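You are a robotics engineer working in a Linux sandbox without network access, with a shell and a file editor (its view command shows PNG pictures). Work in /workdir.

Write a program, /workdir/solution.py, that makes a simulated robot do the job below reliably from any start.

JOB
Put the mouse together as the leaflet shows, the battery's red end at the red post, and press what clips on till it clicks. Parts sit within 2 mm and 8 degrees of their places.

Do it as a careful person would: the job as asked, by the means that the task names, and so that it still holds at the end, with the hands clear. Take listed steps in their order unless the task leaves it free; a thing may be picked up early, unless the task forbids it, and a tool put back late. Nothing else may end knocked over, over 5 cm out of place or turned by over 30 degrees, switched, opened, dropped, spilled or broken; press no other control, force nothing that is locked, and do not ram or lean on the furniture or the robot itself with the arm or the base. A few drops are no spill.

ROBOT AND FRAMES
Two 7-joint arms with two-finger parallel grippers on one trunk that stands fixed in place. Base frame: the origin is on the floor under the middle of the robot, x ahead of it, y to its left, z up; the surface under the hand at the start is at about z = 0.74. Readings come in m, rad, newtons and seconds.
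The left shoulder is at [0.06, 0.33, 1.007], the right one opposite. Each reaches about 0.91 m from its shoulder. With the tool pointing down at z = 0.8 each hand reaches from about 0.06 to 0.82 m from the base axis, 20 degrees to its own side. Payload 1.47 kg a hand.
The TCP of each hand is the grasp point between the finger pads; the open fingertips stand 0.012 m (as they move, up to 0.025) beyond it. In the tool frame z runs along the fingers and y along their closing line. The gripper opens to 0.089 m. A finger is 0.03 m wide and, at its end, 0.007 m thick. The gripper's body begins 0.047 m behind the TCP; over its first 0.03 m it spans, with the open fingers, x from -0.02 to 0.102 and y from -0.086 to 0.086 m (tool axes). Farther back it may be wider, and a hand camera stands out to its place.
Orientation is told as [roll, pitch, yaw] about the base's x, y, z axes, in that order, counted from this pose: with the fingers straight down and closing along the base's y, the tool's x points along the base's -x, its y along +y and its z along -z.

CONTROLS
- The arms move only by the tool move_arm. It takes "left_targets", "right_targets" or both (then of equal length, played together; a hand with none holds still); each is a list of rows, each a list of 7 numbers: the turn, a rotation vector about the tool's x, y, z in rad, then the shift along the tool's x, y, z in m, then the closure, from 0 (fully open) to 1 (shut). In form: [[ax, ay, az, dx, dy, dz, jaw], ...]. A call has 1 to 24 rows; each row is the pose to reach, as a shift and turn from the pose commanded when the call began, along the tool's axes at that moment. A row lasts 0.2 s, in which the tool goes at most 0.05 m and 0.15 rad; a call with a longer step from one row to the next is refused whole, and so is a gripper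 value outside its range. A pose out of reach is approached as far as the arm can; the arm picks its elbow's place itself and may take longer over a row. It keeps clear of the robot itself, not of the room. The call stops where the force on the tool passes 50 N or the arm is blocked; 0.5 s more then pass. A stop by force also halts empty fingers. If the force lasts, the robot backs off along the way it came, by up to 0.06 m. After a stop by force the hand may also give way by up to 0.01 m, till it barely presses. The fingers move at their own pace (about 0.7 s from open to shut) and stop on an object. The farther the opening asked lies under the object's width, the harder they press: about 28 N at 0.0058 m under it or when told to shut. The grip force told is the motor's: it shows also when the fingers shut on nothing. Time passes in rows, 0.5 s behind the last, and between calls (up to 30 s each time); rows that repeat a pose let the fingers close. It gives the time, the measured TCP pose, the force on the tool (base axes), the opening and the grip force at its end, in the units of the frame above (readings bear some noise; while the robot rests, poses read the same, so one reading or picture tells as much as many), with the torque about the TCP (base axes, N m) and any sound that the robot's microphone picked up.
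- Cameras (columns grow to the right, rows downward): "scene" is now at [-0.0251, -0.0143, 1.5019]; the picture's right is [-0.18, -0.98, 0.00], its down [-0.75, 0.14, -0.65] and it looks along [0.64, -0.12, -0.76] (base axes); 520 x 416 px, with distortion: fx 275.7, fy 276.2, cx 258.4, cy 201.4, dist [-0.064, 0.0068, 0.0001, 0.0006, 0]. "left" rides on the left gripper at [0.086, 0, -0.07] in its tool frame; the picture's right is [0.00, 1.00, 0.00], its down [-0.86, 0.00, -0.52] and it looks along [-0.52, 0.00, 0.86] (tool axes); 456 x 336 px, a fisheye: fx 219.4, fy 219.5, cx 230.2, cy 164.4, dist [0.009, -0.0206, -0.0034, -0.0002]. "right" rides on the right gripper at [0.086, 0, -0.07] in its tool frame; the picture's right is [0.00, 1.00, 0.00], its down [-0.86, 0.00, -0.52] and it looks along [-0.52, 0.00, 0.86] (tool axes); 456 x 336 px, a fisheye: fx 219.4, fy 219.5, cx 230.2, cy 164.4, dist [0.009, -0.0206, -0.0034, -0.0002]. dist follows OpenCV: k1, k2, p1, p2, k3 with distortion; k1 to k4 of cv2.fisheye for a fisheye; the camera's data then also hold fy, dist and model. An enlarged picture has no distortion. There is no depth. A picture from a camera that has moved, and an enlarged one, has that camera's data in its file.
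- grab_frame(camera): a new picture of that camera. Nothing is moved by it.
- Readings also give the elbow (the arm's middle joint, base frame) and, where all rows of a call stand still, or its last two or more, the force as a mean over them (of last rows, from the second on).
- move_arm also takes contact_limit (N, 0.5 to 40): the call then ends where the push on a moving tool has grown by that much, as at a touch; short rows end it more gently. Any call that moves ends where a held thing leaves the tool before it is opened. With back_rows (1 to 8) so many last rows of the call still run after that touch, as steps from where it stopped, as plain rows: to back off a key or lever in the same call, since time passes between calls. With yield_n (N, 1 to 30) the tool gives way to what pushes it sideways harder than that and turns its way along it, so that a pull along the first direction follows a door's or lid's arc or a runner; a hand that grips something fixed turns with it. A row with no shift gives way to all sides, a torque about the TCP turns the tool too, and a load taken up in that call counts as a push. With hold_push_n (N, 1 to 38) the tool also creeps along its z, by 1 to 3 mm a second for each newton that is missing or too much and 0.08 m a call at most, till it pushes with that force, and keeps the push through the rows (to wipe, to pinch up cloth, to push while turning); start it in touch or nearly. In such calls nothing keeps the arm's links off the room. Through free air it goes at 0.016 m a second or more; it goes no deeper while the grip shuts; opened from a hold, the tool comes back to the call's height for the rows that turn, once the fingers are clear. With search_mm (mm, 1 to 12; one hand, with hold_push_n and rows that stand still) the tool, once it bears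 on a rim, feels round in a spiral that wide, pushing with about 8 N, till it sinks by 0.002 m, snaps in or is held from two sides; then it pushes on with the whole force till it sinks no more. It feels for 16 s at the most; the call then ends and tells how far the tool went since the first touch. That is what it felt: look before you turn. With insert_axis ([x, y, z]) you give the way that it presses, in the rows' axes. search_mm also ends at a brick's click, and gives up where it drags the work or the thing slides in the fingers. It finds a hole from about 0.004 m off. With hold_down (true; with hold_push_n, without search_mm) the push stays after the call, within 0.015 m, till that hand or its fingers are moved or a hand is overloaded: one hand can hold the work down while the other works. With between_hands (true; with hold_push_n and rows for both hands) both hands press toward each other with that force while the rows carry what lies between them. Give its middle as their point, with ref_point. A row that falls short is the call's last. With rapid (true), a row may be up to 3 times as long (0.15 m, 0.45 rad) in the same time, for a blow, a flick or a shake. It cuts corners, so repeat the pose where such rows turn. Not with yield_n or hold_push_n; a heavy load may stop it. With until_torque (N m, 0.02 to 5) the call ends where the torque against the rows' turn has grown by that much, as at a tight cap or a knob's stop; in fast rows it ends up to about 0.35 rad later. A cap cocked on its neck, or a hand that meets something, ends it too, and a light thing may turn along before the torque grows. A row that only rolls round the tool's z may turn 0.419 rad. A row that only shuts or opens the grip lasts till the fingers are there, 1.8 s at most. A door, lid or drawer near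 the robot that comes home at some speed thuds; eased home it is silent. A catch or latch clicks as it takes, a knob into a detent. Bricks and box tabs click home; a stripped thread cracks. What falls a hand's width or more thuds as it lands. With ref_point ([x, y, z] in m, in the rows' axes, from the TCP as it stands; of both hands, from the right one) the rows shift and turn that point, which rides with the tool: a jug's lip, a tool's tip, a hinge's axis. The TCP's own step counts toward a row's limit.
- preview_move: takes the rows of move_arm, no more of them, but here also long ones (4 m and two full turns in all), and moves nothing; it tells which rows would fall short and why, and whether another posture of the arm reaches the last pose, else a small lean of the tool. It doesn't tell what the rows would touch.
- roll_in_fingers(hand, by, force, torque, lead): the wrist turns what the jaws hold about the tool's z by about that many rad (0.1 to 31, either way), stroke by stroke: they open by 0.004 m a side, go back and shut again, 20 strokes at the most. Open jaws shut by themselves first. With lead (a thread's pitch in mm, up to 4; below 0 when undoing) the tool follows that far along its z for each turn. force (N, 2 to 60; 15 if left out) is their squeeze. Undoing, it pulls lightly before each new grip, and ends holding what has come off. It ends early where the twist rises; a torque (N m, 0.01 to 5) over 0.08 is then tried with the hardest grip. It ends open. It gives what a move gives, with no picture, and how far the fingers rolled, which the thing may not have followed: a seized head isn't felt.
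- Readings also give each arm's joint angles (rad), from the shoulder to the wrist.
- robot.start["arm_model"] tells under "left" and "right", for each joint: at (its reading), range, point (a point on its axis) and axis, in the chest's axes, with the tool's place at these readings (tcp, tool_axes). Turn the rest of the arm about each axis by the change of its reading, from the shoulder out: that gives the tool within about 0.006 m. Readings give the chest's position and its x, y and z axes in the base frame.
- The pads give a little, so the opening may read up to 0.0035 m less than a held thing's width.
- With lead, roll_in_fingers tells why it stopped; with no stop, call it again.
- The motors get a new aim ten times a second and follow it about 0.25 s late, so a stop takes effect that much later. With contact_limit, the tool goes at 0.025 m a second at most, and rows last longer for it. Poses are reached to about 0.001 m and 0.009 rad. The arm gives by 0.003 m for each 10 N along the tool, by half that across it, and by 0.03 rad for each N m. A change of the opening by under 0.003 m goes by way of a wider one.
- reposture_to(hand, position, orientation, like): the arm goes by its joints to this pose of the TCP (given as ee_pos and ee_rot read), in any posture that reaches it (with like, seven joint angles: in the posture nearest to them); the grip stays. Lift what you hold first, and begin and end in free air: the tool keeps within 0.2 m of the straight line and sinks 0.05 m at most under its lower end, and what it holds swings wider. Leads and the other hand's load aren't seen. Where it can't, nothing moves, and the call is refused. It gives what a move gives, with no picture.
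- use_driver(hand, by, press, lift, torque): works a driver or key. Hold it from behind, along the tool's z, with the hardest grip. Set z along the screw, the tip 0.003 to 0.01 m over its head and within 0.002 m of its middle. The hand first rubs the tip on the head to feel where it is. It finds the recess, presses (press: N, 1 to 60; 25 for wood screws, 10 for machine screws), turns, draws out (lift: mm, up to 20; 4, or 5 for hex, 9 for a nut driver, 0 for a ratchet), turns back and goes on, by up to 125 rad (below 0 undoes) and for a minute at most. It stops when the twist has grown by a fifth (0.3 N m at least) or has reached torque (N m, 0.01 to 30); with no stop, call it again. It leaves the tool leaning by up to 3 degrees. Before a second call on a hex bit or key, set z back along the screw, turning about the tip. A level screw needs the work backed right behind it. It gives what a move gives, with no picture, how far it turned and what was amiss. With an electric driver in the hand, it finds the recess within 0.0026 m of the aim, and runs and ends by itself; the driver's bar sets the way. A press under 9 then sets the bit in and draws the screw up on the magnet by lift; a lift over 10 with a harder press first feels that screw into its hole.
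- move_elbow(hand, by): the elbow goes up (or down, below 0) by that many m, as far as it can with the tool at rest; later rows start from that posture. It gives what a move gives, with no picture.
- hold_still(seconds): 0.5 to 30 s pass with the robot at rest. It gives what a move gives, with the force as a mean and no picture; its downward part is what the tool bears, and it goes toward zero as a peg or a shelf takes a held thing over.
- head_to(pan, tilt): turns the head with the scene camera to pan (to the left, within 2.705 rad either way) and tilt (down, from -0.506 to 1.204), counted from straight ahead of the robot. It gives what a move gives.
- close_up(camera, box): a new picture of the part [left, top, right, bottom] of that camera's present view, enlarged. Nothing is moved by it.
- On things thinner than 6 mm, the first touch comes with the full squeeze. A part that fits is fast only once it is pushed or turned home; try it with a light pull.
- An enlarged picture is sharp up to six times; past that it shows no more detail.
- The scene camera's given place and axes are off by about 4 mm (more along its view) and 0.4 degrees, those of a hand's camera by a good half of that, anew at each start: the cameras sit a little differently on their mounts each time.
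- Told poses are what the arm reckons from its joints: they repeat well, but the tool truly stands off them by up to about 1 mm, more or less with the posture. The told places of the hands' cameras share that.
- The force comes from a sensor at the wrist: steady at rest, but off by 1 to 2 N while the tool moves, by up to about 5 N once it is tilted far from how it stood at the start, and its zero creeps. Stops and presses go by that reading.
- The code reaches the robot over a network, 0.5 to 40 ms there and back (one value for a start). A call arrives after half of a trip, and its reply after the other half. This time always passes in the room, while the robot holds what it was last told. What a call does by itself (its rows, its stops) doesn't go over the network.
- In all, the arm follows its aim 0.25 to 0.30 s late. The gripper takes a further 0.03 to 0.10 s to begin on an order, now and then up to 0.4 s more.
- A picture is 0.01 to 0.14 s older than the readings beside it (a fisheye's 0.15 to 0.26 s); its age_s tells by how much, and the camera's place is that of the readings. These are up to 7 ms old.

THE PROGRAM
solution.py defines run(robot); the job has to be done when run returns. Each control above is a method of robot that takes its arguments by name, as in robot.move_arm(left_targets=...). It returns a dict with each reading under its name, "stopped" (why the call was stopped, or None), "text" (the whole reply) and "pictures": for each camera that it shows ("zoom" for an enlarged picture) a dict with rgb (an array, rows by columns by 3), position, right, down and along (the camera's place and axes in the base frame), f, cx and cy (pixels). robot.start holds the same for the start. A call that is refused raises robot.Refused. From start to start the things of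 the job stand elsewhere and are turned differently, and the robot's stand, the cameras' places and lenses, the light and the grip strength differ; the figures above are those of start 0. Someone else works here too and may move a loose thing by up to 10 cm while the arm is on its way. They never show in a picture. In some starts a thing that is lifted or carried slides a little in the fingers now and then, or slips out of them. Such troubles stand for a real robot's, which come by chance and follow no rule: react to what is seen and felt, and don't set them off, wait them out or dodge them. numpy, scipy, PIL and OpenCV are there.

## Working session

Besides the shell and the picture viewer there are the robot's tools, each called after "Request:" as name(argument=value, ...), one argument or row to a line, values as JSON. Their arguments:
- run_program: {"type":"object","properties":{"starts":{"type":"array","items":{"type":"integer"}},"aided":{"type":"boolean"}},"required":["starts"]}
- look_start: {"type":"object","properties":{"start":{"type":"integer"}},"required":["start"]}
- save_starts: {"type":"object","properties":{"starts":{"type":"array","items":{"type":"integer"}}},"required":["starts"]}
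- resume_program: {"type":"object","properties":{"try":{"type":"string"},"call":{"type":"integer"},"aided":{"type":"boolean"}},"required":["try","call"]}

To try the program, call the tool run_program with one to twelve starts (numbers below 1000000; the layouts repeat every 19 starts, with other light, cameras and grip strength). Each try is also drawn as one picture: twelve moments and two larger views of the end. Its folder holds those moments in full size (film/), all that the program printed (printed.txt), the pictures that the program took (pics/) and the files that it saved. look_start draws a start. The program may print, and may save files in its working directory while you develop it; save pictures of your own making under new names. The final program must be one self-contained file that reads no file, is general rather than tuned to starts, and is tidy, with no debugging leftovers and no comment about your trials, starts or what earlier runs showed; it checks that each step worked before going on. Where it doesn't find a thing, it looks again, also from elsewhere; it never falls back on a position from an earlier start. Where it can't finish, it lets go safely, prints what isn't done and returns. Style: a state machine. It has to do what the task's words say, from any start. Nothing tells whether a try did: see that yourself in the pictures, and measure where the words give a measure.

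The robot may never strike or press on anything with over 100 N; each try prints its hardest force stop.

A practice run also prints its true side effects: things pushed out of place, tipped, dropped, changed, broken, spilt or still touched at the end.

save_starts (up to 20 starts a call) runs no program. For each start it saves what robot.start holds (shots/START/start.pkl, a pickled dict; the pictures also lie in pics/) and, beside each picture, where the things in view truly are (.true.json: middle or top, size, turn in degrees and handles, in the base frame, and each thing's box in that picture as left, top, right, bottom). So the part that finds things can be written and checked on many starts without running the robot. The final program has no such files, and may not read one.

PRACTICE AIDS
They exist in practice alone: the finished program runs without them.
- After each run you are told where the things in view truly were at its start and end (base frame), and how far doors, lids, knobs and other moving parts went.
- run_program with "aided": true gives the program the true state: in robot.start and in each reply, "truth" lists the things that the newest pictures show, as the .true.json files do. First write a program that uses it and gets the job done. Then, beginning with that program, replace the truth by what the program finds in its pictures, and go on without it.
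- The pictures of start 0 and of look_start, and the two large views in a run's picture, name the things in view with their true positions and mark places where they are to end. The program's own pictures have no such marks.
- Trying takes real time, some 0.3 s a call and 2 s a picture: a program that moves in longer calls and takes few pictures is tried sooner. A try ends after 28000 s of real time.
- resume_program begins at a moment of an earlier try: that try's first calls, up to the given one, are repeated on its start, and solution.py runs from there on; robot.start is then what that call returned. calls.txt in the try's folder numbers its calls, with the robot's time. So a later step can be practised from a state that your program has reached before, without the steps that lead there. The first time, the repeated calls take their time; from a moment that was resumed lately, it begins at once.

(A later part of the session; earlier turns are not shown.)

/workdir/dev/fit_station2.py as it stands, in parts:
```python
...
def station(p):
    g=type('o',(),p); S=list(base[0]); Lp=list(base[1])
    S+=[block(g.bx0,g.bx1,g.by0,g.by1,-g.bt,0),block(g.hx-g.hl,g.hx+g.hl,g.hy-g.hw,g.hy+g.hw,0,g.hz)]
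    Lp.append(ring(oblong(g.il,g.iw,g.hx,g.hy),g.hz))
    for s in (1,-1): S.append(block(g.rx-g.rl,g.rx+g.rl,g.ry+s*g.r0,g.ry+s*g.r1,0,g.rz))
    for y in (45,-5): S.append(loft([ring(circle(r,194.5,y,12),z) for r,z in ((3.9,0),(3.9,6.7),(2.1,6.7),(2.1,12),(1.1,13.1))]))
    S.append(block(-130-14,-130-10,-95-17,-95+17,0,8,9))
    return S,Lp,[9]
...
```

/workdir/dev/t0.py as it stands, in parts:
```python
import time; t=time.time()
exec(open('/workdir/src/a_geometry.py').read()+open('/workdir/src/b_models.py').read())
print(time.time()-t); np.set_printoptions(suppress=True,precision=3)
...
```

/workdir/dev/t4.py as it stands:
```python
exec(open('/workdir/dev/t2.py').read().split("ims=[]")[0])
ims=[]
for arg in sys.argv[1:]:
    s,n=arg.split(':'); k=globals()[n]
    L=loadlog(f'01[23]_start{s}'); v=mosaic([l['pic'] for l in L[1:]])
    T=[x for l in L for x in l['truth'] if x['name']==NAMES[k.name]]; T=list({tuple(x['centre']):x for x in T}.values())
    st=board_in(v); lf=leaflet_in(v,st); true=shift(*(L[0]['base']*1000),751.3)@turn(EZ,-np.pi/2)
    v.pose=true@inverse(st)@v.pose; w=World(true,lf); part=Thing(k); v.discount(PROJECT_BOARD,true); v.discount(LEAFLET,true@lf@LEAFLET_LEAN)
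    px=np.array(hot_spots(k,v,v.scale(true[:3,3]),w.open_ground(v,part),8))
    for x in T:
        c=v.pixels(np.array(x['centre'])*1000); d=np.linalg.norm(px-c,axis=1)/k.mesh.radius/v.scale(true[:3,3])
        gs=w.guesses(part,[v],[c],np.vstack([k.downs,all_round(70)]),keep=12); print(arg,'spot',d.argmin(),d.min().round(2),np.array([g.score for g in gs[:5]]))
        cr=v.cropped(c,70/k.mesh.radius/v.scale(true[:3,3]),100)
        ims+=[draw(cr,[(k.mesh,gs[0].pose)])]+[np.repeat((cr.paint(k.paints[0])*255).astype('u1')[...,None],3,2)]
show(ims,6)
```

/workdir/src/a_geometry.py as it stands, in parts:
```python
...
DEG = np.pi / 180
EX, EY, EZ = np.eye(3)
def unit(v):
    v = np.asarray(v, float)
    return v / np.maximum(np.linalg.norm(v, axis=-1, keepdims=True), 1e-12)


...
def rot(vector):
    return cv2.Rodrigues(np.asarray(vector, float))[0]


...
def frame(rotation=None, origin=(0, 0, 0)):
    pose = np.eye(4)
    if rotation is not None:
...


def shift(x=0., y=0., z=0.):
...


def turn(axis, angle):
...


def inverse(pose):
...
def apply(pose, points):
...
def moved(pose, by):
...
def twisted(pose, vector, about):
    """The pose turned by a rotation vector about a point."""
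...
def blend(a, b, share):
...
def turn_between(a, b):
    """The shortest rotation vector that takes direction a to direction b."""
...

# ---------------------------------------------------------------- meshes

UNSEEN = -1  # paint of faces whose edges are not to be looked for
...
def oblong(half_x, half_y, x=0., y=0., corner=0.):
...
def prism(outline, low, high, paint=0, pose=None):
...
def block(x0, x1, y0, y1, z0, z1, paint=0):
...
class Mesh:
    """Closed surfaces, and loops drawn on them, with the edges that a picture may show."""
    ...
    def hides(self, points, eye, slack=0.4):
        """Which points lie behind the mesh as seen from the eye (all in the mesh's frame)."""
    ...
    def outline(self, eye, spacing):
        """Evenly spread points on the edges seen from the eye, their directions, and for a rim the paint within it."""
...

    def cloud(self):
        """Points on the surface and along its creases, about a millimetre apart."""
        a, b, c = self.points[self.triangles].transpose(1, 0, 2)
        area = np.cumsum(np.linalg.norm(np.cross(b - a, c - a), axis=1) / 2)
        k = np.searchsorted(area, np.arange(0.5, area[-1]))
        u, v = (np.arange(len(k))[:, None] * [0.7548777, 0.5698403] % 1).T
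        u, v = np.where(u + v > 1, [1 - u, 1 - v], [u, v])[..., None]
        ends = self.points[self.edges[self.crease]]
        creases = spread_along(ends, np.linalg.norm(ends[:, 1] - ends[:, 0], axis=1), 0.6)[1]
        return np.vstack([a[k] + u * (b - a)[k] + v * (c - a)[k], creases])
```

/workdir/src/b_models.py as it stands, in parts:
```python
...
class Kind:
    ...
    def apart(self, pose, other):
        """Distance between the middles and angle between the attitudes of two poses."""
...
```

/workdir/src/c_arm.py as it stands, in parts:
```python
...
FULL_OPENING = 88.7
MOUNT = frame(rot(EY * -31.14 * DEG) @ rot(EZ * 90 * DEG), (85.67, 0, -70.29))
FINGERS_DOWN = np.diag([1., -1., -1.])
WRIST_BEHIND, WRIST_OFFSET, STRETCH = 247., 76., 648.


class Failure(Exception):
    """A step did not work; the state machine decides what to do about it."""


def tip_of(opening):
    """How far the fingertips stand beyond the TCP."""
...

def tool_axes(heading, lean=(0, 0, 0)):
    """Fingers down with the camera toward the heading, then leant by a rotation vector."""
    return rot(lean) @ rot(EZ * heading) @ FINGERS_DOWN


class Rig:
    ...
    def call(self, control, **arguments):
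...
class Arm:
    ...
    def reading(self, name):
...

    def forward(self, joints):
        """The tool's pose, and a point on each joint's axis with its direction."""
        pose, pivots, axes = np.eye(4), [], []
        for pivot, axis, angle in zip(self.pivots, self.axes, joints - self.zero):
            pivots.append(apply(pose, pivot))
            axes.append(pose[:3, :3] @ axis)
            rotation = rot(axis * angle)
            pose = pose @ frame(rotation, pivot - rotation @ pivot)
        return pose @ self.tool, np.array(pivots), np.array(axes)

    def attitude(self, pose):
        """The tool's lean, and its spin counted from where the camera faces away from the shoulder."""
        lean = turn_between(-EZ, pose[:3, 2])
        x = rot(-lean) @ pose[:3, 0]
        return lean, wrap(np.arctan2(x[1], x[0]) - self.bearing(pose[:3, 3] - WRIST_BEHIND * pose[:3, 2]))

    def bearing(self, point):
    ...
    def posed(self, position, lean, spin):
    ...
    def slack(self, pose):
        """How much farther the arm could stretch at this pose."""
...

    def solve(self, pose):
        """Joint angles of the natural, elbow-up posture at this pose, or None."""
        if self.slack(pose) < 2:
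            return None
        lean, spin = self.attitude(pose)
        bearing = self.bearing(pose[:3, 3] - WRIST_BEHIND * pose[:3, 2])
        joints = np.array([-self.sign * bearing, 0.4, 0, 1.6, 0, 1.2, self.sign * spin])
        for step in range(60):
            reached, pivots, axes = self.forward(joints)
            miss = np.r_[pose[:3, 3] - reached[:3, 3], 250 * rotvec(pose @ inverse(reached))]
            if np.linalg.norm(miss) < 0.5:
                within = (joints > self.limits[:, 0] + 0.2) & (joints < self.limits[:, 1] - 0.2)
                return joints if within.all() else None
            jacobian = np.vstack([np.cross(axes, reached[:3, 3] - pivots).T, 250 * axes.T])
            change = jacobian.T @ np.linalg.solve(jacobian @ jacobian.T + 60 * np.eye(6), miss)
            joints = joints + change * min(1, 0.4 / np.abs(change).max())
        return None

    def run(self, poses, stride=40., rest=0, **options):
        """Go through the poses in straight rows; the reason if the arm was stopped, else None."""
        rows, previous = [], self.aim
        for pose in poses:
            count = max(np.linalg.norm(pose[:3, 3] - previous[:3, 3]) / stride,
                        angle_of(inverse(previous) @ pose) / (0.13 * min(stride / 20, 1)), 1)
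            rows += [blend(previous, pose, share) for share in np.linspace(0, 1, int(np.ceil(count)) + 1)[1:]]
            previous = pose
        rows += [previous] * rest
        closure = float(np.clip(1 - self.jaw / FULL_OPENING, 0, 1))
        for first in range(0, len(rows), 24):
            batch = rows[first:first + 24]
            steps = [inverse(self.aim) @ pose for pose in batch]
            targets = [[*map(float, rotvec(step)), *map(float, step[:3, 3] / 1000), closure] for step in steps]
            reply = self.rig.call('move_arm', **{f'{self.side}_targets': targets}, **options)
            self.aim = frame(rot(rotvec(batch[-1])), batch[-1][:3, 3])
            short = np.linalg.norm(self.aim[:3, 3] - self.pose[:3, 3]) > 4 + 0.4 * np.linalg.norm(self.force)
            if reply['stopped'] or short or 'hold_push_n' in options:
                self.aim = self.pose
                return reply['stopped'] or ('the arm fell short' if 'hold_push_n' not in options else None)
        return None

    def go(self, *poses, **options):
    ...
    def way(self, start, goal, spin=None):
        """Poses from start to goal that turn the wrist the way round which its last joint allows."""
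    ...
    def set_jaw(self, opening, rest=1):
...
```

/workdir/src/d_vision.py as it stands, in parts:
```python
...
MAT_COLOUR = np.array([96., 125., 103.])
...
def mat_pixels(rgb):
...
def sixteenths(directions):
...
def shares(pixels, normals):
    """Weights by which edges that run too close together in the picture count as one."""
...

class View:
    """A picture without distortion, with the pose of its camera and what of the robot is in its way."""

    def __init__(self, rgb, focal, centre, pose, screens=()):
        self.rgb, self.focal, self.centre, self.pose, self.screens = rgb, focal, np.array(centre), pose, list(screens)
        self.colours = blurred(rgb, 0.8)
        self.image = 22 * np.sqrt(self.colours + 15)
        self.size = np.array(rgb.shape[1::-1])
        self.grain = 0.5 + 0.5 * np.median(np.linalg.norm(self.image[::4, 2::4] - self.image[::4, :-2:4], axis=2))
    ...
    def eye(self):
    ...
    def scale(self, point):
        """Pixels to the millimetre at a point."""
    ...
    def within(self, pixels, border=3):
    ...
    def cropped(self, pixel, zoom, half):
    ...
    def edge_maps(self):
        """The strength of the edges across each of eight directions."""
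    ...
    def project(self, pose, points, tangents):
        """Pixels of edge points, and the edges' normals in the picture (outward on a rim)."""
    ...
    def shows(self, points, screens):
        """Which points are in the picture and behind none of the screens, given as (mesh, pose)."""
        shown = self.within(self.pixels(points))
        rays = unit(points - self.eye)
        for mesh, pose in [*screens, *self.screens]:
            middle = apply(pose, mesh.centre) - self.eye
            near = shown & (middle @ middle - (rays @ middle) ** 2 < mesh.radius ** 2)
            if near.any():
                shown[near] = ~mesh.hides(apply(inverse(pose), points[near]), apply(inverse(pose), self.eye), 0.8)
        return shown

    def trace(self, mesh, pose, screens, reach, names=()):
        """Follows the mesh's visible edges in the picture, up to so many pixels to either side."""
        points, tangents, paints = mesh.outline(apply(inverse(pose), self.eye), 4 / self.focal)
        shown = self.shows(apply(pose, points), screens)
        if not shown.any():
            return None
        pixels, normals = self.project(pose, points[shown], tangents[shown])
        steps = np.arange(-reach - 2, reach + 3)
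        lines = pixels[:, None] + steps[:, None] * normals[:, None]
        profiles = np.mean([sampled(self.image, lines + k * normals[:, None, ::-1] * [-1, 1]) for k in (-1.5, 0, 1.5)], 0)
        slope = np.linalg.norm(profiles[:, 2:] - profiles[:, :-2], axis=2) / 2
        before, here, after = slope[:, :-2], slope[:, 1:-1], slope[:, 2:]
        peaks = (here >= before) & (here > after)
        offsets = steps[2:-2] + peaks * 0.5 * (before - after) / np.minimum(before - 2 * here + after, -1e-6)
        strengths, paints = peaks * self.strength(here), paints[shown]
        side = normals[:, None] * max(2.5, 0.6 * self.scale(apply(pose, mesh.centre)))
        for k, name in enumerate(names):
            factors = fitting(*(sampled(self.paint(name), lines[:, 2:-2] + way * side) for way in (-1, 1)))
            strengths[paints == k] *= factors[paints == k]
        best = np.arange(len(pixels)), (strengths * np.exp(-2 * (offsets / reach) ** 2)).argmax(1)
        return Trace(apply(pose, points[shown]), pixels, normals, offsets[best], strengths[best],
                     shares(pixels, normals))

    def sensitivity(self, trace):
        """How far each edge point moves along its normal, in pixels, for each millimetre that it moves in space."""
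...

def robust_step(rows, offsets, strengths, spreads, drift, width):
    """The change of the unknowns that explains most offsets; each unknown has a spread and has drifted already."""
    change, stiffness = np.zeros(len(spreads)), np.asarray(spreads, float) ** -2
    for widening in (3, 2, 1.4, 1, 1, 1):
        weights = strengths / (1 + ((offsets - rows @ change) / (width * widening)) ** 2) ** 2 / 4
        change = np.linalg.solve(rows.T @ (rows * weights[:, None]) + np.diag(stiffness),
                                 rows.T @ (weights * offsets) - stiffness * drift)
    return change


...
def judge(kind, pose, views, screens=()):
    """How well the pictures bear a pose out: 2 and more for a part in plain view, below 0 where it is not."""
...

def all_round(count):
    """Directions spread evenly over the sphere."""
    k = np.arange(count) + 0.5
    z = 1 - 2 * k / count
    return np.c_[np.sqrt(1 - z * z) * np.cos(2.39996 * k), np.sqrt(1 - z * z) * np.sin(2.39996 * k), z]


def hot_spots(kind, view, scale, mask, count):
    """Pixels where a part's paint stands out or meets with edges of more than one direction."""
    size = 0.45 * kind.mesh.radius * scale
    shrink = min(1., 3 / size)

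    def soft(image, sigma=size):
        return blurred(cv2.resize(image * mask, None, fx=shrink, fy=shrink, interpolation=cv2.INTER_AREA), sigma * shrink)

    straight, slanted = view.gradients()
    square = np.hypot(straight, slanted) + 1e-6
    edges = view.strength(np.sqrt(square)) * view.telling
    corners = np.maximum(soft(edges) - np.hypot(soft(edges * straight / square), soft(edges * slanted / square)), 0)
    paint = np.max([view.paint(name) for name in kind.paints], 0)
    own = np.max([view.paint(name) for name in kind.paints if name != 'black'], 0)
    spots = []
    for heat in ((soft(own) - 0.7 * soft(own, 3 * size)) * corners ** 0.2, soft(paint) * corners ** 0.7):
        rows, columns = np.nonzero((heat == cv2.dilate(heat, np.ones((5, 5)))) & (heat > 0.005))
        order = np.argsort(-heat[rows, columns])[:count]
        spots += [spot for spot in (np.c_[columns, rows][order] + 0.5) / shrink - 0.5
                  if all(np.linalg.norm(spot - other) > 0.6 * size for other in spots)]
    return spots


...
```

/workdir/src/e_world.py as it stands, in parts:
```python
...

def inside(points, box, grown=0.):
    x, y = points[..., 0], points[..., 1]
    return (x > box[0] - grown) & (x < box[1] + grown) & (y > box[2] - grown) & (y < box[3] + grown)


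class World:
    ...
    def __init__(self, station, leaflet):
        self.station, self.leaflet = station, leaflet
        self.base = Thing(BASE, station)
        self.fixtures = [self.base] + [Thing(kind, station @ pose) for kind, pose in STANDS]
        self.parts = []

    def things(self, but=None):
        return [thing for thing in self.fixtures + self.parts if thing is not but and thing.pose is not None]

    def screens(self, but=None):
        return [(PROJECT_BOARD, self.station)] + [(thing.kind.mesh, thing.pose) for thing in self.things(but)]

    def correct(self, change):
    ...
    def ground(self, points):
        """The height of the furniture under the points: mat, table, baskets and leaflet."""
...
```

```bash
cd /workdir
python3 - <<'EOF'
p='/workdir/src/c_arm.py'; s=open(p).read()
old=s[s.index("    def forward(self"):s.index("    def attitude(self")]
s=s.replace(old,'''    def forward(self, joints):
        """For rows of joint angles: the tool's axes and place, and a point on each joint's axis with its direction."""
        turned, place, pivots, axes = np.tile(np.eye(3), (len(joints), 1, 1)), np.zeros((len(joints), 3)), [], []
        for pivot, axis, angle in zip(self.pivots, self.axes, (joints - self.zero).T):
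            pivots.append(turned @ pivot + place)
            axes.append(turned @ axis)
            turned = turned @ Rotation.from_rotvec(np.outer(angle, axis)).as_matrix()
            place = pivots[-1] - turned @ pivot
        return turned @ self.tool[:3, :3], turned @ self.tool[:3, 3] + place, np.stack(pivots, 1), np.stack(axes, 1)

''')
old=s[s.index("    def solve(self"):s.index("    def run(self")]
s=s.replace(old,'''    def solve(self, poses):
        """Joint angles of the natural, elbow-up posture at each pose, and whether the arm can take it."""
        poses = np.reshape(poses, (-1, 4, 4))
        joints = np.array([[-self.sign * self.bearing(pose[:3, 3] - WRIST_BEHIND * pose[:3, 2]), 0.4, 0, 1.6, 0, 1.2,
                            self.sign * self.attitude(pose)[1]] for pose in poses]).reshape(-1, 7)
        busy, solved = np.array([self.slack(pose) > 2 for pose in poses], bool), np.zeros(len(poses), bool)
        for _ in range(40):
            if not busy.any():
                break
            turned, place, pivots, axes = self.forward(joints[busy])
            twist = Rotation.from_matrix(poses[busy, :3, :3] @ turned.transpose(0, 2, 1)).as_rotvec()
            miss = np.c_[poses[busy, :3, 3] - place, 250 * twist]
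            columns = np.concatenate([np.cross(axes, place[:, None] - pivots), 250 * axes], 2)
            change = (columns @ np.linalg.solve(columns.transpose(0, 2, 1) @ columns + 60 * np.eye(6), miss[..., None]))[..., 0]
            joints[busy] += change * 0.4 / np.maximum(np.abs(change).max(1, keepdims=True), 0.4)
            solved[busy] = np.linalg.norm(miss, axis=1) < 1
            busy &= ~solved
        low, high = np.maximum(self.limits[:, 0] + 0.2, EASY_JOINTS[0]), np.minimum(self.limits[:, 1] - 0.2, EASY_JOINTS[1])
        return joints, solved & ((joints > low) & (joints < high)).all(1)

    def within_reach(self, pose, slack=10):
        """The pose, drawn toward the shoulder as far as is needed to reach it."""
        while self.slack(pose) < slack:
            pose = moved(pose, 3 * unit((self.shoulder - pose[:3, 3]) * [1, 1, 0]))
        return pose

    def boxes(self, pose, opening):
        """The boxes that hold the hand and the last joint but one, in the tool's frame."""
        toward = WRIST_OFFSET * unit(apply(inverse(pose), self.shoulder + 250 * EZ)[:2])
        joint = np.array([*toward, -WRIST_BEHIND])
        return np.concatenate([finger_boxes(opening, opening), hand_boxes(opening), [[joint - 48, joint + 48]]])

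''')
s=s.replace("WRIST_BEHIND, WRIST_OFFSET, STRETCH = 247., 76., 648.\n","""WRIST_BEHIND, WRIST_OFFSET, STRETCH = 247., 76., 648.
EASY_JOINTS = [-3, -3, -3, -3, -2, 0.3, -2.75], [3, 3, 3, 3, 2, 3, 2.75]
PAD_HALF, PAD_SETBACK, PAD_LENGTH = 15., 2., 36.
FINGER = Mesh([prism(oblong(14.8, 19, y=-19.8, corner=2.7), -2.1, 0, pose=ON_EDGE),
               prism(oblong(16, 20.65, y=-20.35, corner=3.3), -7.1, -2.1, pose=ON_EDGE),
               block(-7.5, 7.5, 7.1, 14.3, -60, -10, UNSEEN)])
""")
s=s.replace("def tool_axes(",'''def both_sides(boxes):
    """Boxes given as (half length in x, from y, to y, from z, to z) and their mirror images, as pairs of corners."""
    return np.array([[(-x, min(side * y0, side * y1), z0), (x, max(side * y0, side * y1), z1)]
                     for x, y0, y1, z0, z1 in boxes for side in (1, -1)])


def finger_boxes(narrow, wide):
    """The room that the fingers' plates and ribs take while they move between two openings."""
    tip, inner, outer = tip_of(np.clip(18, narrow, wide)), narrow / 2, wide / 2
    return both_sides([(15, inner, outer + 7.1, tip - 42, tip), (15.7, inner + 2, outer + 7.1, tip - 42, tip - 0.7),
                       (7.5, inner + 7, outer + 13.3, tip - 60, tip - 7.7)])


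def hand_boxes(opening):
    """The room that the links, the body, the camera and the wrist take."""
    tip, half = tip_of(opening), opening / 2
    links = both_sides([(9, half, half + 24, tip - 60, tip - 36), (9, half, half + 38, tip - 70, tip - 47)])
    knuckles = 60 + 0.31 * opening
    return np.concatenate([links, [[(-10, -knuckles, -100), (10, knuckles, -36 - 0.2 * opening)],
                                   [(-25, -52, -100), (25, 52, -47)], [(-38, -52, -150), (38, 52, -100)],
                                   [(-56, -16, -118), (0, 16, -80)], [(70, -16, -100), (108, 16, -62)],
                                   [(0, -16, -130), (90, 16, -85)], [(-40, -40, -290), (40, 40, -150)]]])


def corners_of(boxes):
    return np.concatenate([np.where(choice, boxes[:, 0], boxes[:, 1]) for choice in itertools.product((0, 1), repeat=3)])


def finger_poses(tool, opening):
    return [tool @ turn(EZ, side) @ shift(0, opening / 2, tip_of(opening)) for side in (0, np.pi)]


def tool_axes(''')
s+='''
    def settle(self, pose, across=np.eye(3), within=0.3, tries=6):
        """Go to a pose; the joints move in steps, so the aim is varied until the reading is near along the given axes."""
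        offset, best = np.zeros(3), (np.inf, pose)
        for k in range(tries):
            self.go(moved(pose, offset), stride=15, rest=2)
            miss = across.T @ across @ (self.pose[:3, 3] - pose[:3, 3])
            if np.linalg.norm(miss) < within:
                return
            best = min(best, (np.linalg.norm(miss), self.aim), key=lambda entry: entry[0])
            offset = np.clip(0.6 * (offset - miss) + 0.35 * all_round(tries)[k], -0.8, 0.8)
        self.go(best[1], rest=2)
'''
open(p,'w').write(s)

p='/workdir/src/d_vision.py'; s=open(p).read()
old=s[s.index("def all_round("):s.index("def hot_spots")]
s=s.replace(old,"")
s=s.replace("def robust_step(",'''def slide(view, mesh, pose, screens, reach):
    """The shift across the line of sight, up to so many millimetres, that lays the mesh's edges best on the picture's."""
    middle = apply(pose, mesh.centre)
    zoom = min(1., 20 / reach / view.scale(middle))
    crop = view.cropped((view.size - 1) / 2, zoom, int(view.size.max() * zoom / 2))
    points, tangents, _ = mesh.outline(apply(inverse(pose), view.eye), 2 / crop.focal)
    shown = view.shows(apply(pose, points), screens)
    if not shown.any():
        return np.zeros(3)
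    pixels, normals = crop.project(pose, points[shown], tangents[shown])
    steps = int(reach * crop.scale(middle)) + 1
    maps = np.pad(crop.edge_maps(), ((0, 0), (steps + 1, steps + 1), (steps + 1, steps + 1)))
    windows = np.lib.stride_tricks.sliding_window_view(maps, (2 * steps + 1, 2 * steps + 1), (1, 2))
    x, y = np.round(pixels).astype(int).T + 1
    scores = np.tensordot(shares(2 * pixels, normals), windows[sixteenths(normals) % 8, y, x], 1)
    row, column = divmod(scores.argmax(), 2 * steps + 1)
    return view.pose[:3, :2] @ (np.array([column, row]) - steps) / crop.scale(middle)


def robust_step(''')
open(p,'w').write(s)
p='/workdir/src/a_geometry.py'; s=open(p).read()
s=s.replace("# ---------------------------------------------------------------- meshes",old+"# ---------------------------------------------------------------- meshes")
s=s.replace('''    def cloud(self):
        """Points on the surface and along its creases, about a millimetre apart."""''','''    def cloud(self, spacing=1.):
        """Points on the surface, so far apart, and close together along its creases."""''')
s=s.replace("k = np.searchsorted(area, np.arange(0.5, area[-1]))","k = np.searchsorted(area, np.arange(0.5, area[-1], spacing ** 2))")
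s=s.replace("axis=1), 0.6)[1]","axis=1), min(0.6 * spacing, 1.5))[1]")
open(p,'w').write(s)

p='/workdir/src/e_world.py'; s=open(p).read()
s=s.replace("""        self.parts = []

""","""        self.parts = []
        baskets = [block(*box, -MAT_HEIGHT, BASKET_HEIGHT) for box in BASKETS]
        shirts = [block(*np.add(box, (25, -25, 25, -25)), BASKET_HEIGHT, SHIRT_HEIGHT) for box in BASKETS]
        self.furniture = Mesh(baskets + shirts)
        self.furniture_cloud = np.vstack([self.furniture.cloud(6), PROJECT_BOARD.cloud(100),
                                          apply(leaflet @ LEAFLET_LEAN, LEAFLET.cloud(5))])

""")
s=s.replace("""        return [(PROJECT_BOARD, self.station)] + [(thing.kind.mesh, thing.pose) for thing in self.things(but)]
""","""        furniture = [(PROJECT_BOARD, self.station), (self.furniture, self.station), (LEAFLET, self.leaflet_pose)]
        return furniture + [(thing.kind.mesh, thing.pose) for thing in self.things(but)]

    @property
    def leaflet_pose(self):
        return self.station @ self.leaflet @ LEAFLET_LEAN

    def obstacles(self, about, but=None, fine=0., far=400.):
        \"\"\"Points on the things and the furniture round a place; within the fine distance they lie close together.\"\"\"
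        clouds = [apply(self.station, self.furniture_cloud)]
        for thing in self.things(but):
            clouds.append(apply(thing.pose, thing.kind.sparse))
            if np.linalg.norm(thing.middle - about) < fine + thing.kind.mesh.radius:
                points = apply(thing.pose, thing.kind.cloud)
                clouds.append(points[np.linalg.norm(points - about, axis=1) < fine])
        points = np.vstack(clouds)
        return points[np.linalg.norm(points - about, axis=1) < far]

    def room(self, pose, boxes, points):
        \"\"\"How far some boxes, given in the frame of a pose, stay from the points and from the furniture under them.\"\"\"
        corners = apply(pose, corners_of(boxes))
        least = (corners[:, 2] - self.ground(corners)).min()
        local = apply(inverse(pose), points[points[:, 2] > corners[:, 2].min() - least])
        local = local[((local > boxes[:, 0].min(0) - least) & (local < boxes[:, 1].max(0) + least)).all(1)]
        for low, high in boxes:
            least = min(least, np.linalg.norm(np.maximum(np.maximum(low - local, local - high), 0), axis=1).min(initial=least))
        return least
""")
s=s.replace("""
def inside(points""","""
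def inside(points""")
open(p,'w').write(s)
EOF
cat > src/f_looking.py <<'EOF'


# ---------------------------------------------------------------- getting about and looking

CRUISE = 110.  # height of the TCP over the mat between two places
PARKING = (370., 400., 1000.)
SHARPEST = 1316.  # focal length beyond which an enlarged picture of a hand camera shows no more


class Pilot:
    """Moves the hands through free air, one at a time."""

    def __init__(self, rig):
        self.rig, self.world, self.out = rig, None, None

    def parking(self, arm):
        return arm.posed(np.multiply(PARKING, (1, arm.sign, 1)), np.zeros(3), -0.6 * arm.sign)

    def start(self):
        """Opens the hands and takes the arms aside, into their natural postures."""
        for arm in self.rig.arms:
            arm.jaw = FULL_OPENING
            arm.go(*arm.way(arm.aim, self.parking(arm), arm.spin))
            self.straighten(arm)

    def straighten(self, arm):
        natural = arm.solve(arm.aim)[0][0]
        if np.abs(natural - arm.reading('joint angles')).max() > 0.25:
            self.rig.call('reposture_to', hand=arm.side, position=arm.reading('ee_pos').tolist(),
                          orientation=arm.reading('ee_rot').tolist(), like=natural.tolist())
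            arm.aim = arm.pose

    def park(self):
        if self.out:
            self.travel(self.out, self.parking(self.out))
            self.straighten(self.out)
            self.out = None

    def route(self, arm, start, goal, opening, load=()):
        """Poses from one place in free air to another that keep the hand and its load clear of everything, or None."""
        points = self.world.obstacles(self.world.station[:3, 3], far=900)

        def room(pose):
            return self.world.room(pose, np.array([*arm.boxes(pose, opening), *load]), points)

        def lifted(pose, height, back):
            rise = max(self.world.station[2, 3] + height - pose[2, 3], 0)
            return arm.within_reach(moved(pose, rise * EZ + back * unit((arm.shoulder - pose[:3, 3]) * [1, 1, 0])))

        ends = [(pose[:3, 3], room(pose)) for pose in (start, goal)]
        for height, back in ((None, 0), (CRUISE, 0), (CRUISE, 70), (CRUISE + 50, 0), (CRUISE + 50, 140)):
            stops = [start, goal] if height is None else [
                start, lifted(start, height, 0), lifted(start, height, back), lifted(goal, height, back), lifted(goal, height, 0), goal]
            poses = [pose for a, b in zip(stops, stops[1:]) if np.abs(a - b).max() > 1e-6 for pose in arm.way(a, b)]
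            poses = [arm.within_reach(pose, 4) for pose in poses[:-1]] + [goal]
            checked = [*poses, *(blend(a, b, 0.5) for a, b in zip([start, *poses], poses))]
            if all(room(pose) > min(20, *(0.6 * free - 1 + 0.1 * np.linalg.norm(pose[:3, 3] - place) for place, free in ends))
                   for pose in checked) and arm.solve(poses)[1].mean() > 0.85:
                return poses
        return None

    def travel(self, arm, goal, load=(), rest=0):
        if self.out is not arm:
            self.park()
        self.out = arm
        poses = self.route(arm, arm.aim, goal, max(arm.jaw, arm.opening), load)
        if poses is None:
            raise Failure(f'no clear way for the {arm.side} hand')
        arm.go(*poses, rest=rest)


class Eyes:
    """Takes the pictures."""

    def __init__(self, rig, pilot):
        self.rig, self.pilot, self.gains = rig, pilot, {}
        self.scene_fix, self.calibrated = np.eye(4), []

    def enlarged(self, camera, box):
        return self.rig.call('close_up', camera=camera, box=[float(edge) for edge in box])['pictures']['zoom']

    def balanced(self, camera, rgb):
        mat = mat_pixels(rgb)
        if mat.mean() > 0.08:
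            self.gains[camera] = MAT_COLOUR / np.median(rgb[mat], axis=0)
        return (rgb * self.gains.get(camera, 1.)).astype('f4')

    def scene_view(self, boxes):
        """One view made of enlarged pictures of the head's camera."""
        pictures = [self.enlarged('scene', box) for box in boxes]
        focal = min(picture['f'] for picture in pictures)
        spans = [((np.array([[0, 0], p['rgb'].shape[1::-1]]) - [p['cx'], p['cy']]) * focal / p['f']) for p in pictures]
        low, high = np.min(spans, (0, 1)), np.max(spans, (0, 1))
        rgb = np.zeros((*(high - low).astype(int)[::-1], 3), 'u1')
        for picture, span in zip(pictures, spans):
            mapping = np.c_[np.eye(2) * focal / picture['f'], span[0] - low]
            cv2.warpAffine(picture['rgb'], mapping, rgb.shape[1::-1], rgb, cv2.INTER_CUBIC, cv2.BORDER_TRANSPARENT)
        return View(self.balanced('scene', rgb), focal, -low, self.scene_fix @ camera_pose(pictures[0]))

    def head_to(self, pan, tilt):
        self.rig.call('head_to', pan=float(pan), tilt=float(tilt))
        self.rig.call('hold_still', seconds=1.)

    def hand_view(self, arm, point, half):
        """An enlarged picture from a hand at rest, of so many millimetres to each side of a point."""
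        camera, lens = arm.pose @ arm.mount, arm.lens
        seen = apply(inverse(camera), point)
        angle = np.arctan2(np.linalg.norm(seen[:2]), seen[2])
        bent = angle * (1 + sum(k * angle ** (2 * n + 2) for n, k in enumerate(lens['dist'])))
        size = np.array(lens['rgb'].shape[1::-1])
        reach = np.clip(lens['f'] * np.arctan2(half, np.linalg.norm(seen)), size[0] / 2 * lens['f'] / SHARPEST, 150)
        pixel = np.clip([lens['cx'], lens['cy']] + lens['f'] * bent * unit(seen[:2]), reach, size - reach)
        picture = self.enlarged(arm.side, [*(pixel - reach), *(pixel + reach)])
        return View(self.balanced(arm.side, picture['rgb']), picture['f'], (picture['cx'], picture['cy']), camera,
                    [(FINGER, pose) for pose in finger_poses(arm.pose, arm.opening)])

    def viewpoints(self, arm, target, points, but, distance):
        """Poses from which a hand sees a target, each with the share of the points that are in plain view."""
        world, poses = self.pilot.world, []
        outward = np.cross(unit((target - arm.shoulder) * [1, 1, 0]), EZ)
        for heading, lean, aside in itertools.product(np.arange(12) * 30 * DEG, (0, 17, 34), (0, -20)):
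            axes = tool_axes(arm.bearing(target) + heading + 15 * DEG, outward * lean * DEG)
            ray = axes @ rot(EY * -aside * DEG) @ MOUNT[:3, 2]
            if -ray[2] > np.cos(55 * DEG):
                poses.append(frame(axes, target - distance * ray - axes @ MOUNT[:3, 3]))
        obstacles, screens, found = world.obstacles(target), world.screens(but), []
        for pose, reached in zip(poses, arm.solve(poses)[1]):
            if reached and arm.slack(pose) > 8 and world.room(pose, arm.boxes(pose, FULL_OPENING), obstacles) > 15:
                fingers = [(FINGER, finger) for finger in finger_poses(pose, FULL_OPENING)]
                found.append((pose, visible(points, apply(pose, MOUNT[:3, 3]), screens + fingers).mean()))
        return found

    def tour(self, arm, target, points, but, half, distance=175.):
        """Views of a target, one after the other, each from a direction as new as can be had."""
        options, rays = self.viewpoints(arm, target, points, but, distance), []

        def merit(option):
            pose, share = option
            ray, (lean, spin) = unit(target - apply(pose, MOUNT[:3, 3])), arm.attitude(pose)
            novelty = min([1.] + [np.arccos(min(ray @ other, 1)) for other in rays])
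            return 3 * share + 3 * novelty - 2 * abs(ray[2] + 0.8) - np.linalg.norm(lean) - 0.15 * abs(spin - arm.spin)

        while options:
            pose = options.pop(int(np.argmax([merit(option) for option in options])))[0]
            arm.jaw = FULL_OPENING
            self.pilot.travel(arm, pose, rest=5)
            rays.append(unit(target - apply(pose, MOUNT[:3, 3])))
            yield self.hand_view(arm, target, half)

    def calibrate(self, arm):
        """Finds how a hand's camera sits, from views of the base and of its own fingers."""
        world = self.pilot.world
        tour = self.tour(arm, world.base.middle, apply(world.base.pose, BASE.sparse[::9]), world.base, 72)
        views = list(itertools.islice(tour, 4))
        if len(views) < 3:
            raise Failure(f'the {arm.side} hand cannot see the base')
        sights = [(view, BASE.mesh, None) for view in views]
        for opening in (60, 24):
            self.pilot.travel(arm, arm.within_reach(moved(arm.aim, 20 * EZ)))
            arm.set_jaw(opening, rest=5)
            view = self.hand_view(arm, apply(arm.pose, (0, 0, tip_of(opening) - 10)), opening / 2 + 14)
            sights += [(view, FINGER, finger) for finger in finger_poses(arm.pose, arm.opening)]
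        base, change = fit_mount(sights, world.base.pose, world.screens(world.base))
        arm.mount = arm.mount @ change
        if min(judge(BASE, base, [view]).score for view in views) < 0:
            arm.mount = MOUNT
            raise Failure(f'the {arm.side} camera does not show the base as expected')
        if self.calibrated:
            arm.bias = world.base.pose[:3, 3] - base[:3, 3]
            arm.aim = moved(arm.aim, arm.bias)
        else:
            level = frame(rot(turn_between(base[:3, 2], EZ)) @ base[:3, :3], base[:3, 3])
            self.scene_fix = level @ inverse(world.station) @ self.scene_fix
            world.correct(level @ inverse(world.station))
        self.calibrated.append(arm)


def camera_pose(picture):
    axes = np.array([picture['right'], picture['down'], picture['along']]).T
    return frame(Rotation.from_matrix(axes).as_matrix(), 1000 * np.array(picture['position']))


def fit_mount(sights, base, screens):
    """The pose of the base and the change of a camera's mount that fit views of the base and of the fingers."""
    spreads = np.r_[20, 20, 20, 0.002, 0.002, 0.02, 4, 4, 4, 0.01, 0.01, 0.01, np.full(3 * len(sights), 0.15)]
    drift, mount = np.zeros(len(spreads)), np.eye(4)
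    drift[12:] = np.ravel([slide(view, mesh, base, (), 14) if pose is None else slide(view, mesh, pose, view.screens, 4)
                           for view, mesh, pose in sights])
    for reach in (7, 6, 5, 4, 3, 3):
        found = []
        for k, (view, mesh, finger) in enumerate(sights):
            own = slice(12 + 3 * k, 15 + 3 * k)
            trace = view.trace(mesh, moved(base if finger is None else finger, drift[own]), screens if finger is None else (), reach)
            if trace is None:
                continue
            rows = np.zeros((len(trace.points), len(spreads)))
            rows[:, own] = pull = view.sensitivity(trace)
            if finger is None:
                rows[:, :6] = np.c_[pull, np.cross(trace.points - base[:3, 3], pull)]
            rows[:, 6:12] = -np.c_[pull @ view.pose[:3, :3], np.cross(trace.points - view.eye, pull) @ view.pose[:3, :3]]
            found.append((rows, trace.offsets, trace.strengths * trace.shares))
        change = robust_step(*map(np.concatenate, zip(*found)), spreads, drift, 0.3 * reach)
        base, drift = moved(twisted(base, change[3:6], base[:3, 3]), change[:3]), drift + change
        step = frame(rot(change[9:12]), change[6:9])
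        mount = mount @ step
        for view in {view for view, _, _ in sights}:
            view.pose = view.pose @ step
    return base, mount
EOF
python3 - <<'EOF'
p='/workdir/src/d_vision.py'; s=open(p).read()
old=s[s.index("        shown = self.within(self.pixels(points))\n        rays"):s.index("    def trace(")]
s=s.replace(old,"        return self.within(self.pixels(points)) & visible(points, self.eye, [*screens, *self.screens])\n\n")
s=s.replace("class View:",'''def visible(points, eye, screens):
    """Which points lie behind none of the screens, given as (mesh, pose)."""
    shown, rays = np.ones(len(points), bool), unit(points - eye)
    for mesh, pose in screens:
        middle = apply(pose, mesh.centre) - eye
        near = shown & (middle @ middle - (rays @ middle) ** 2 < mesh.radius ** 2)
        if near.any():
            shown[near] = ~mesh.hides(apply(inverse(pose), points[near]), apply(inverse(pose), eye), 0.8)
    return shown


class View:''')
s=s.replace('"""Which points are in the picture and behind none of the screens, given as (mesh, pose)."""\n        ','')
open(p,'w').write(s)
EOF
sed -n '/def hides/,/return hidden$/p' src/a_geometry.py | head -5; python3 dev/t2.py 0
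```

```text
    def hides(self, points, eye, slack=0.4):
        """Which points lie behind the mesh as seen from the eye (all in the mesh's frame)."""
        hidden = np.zeros(len(points), bool)
        if not len(points):
            return hidden
0 6s 
```

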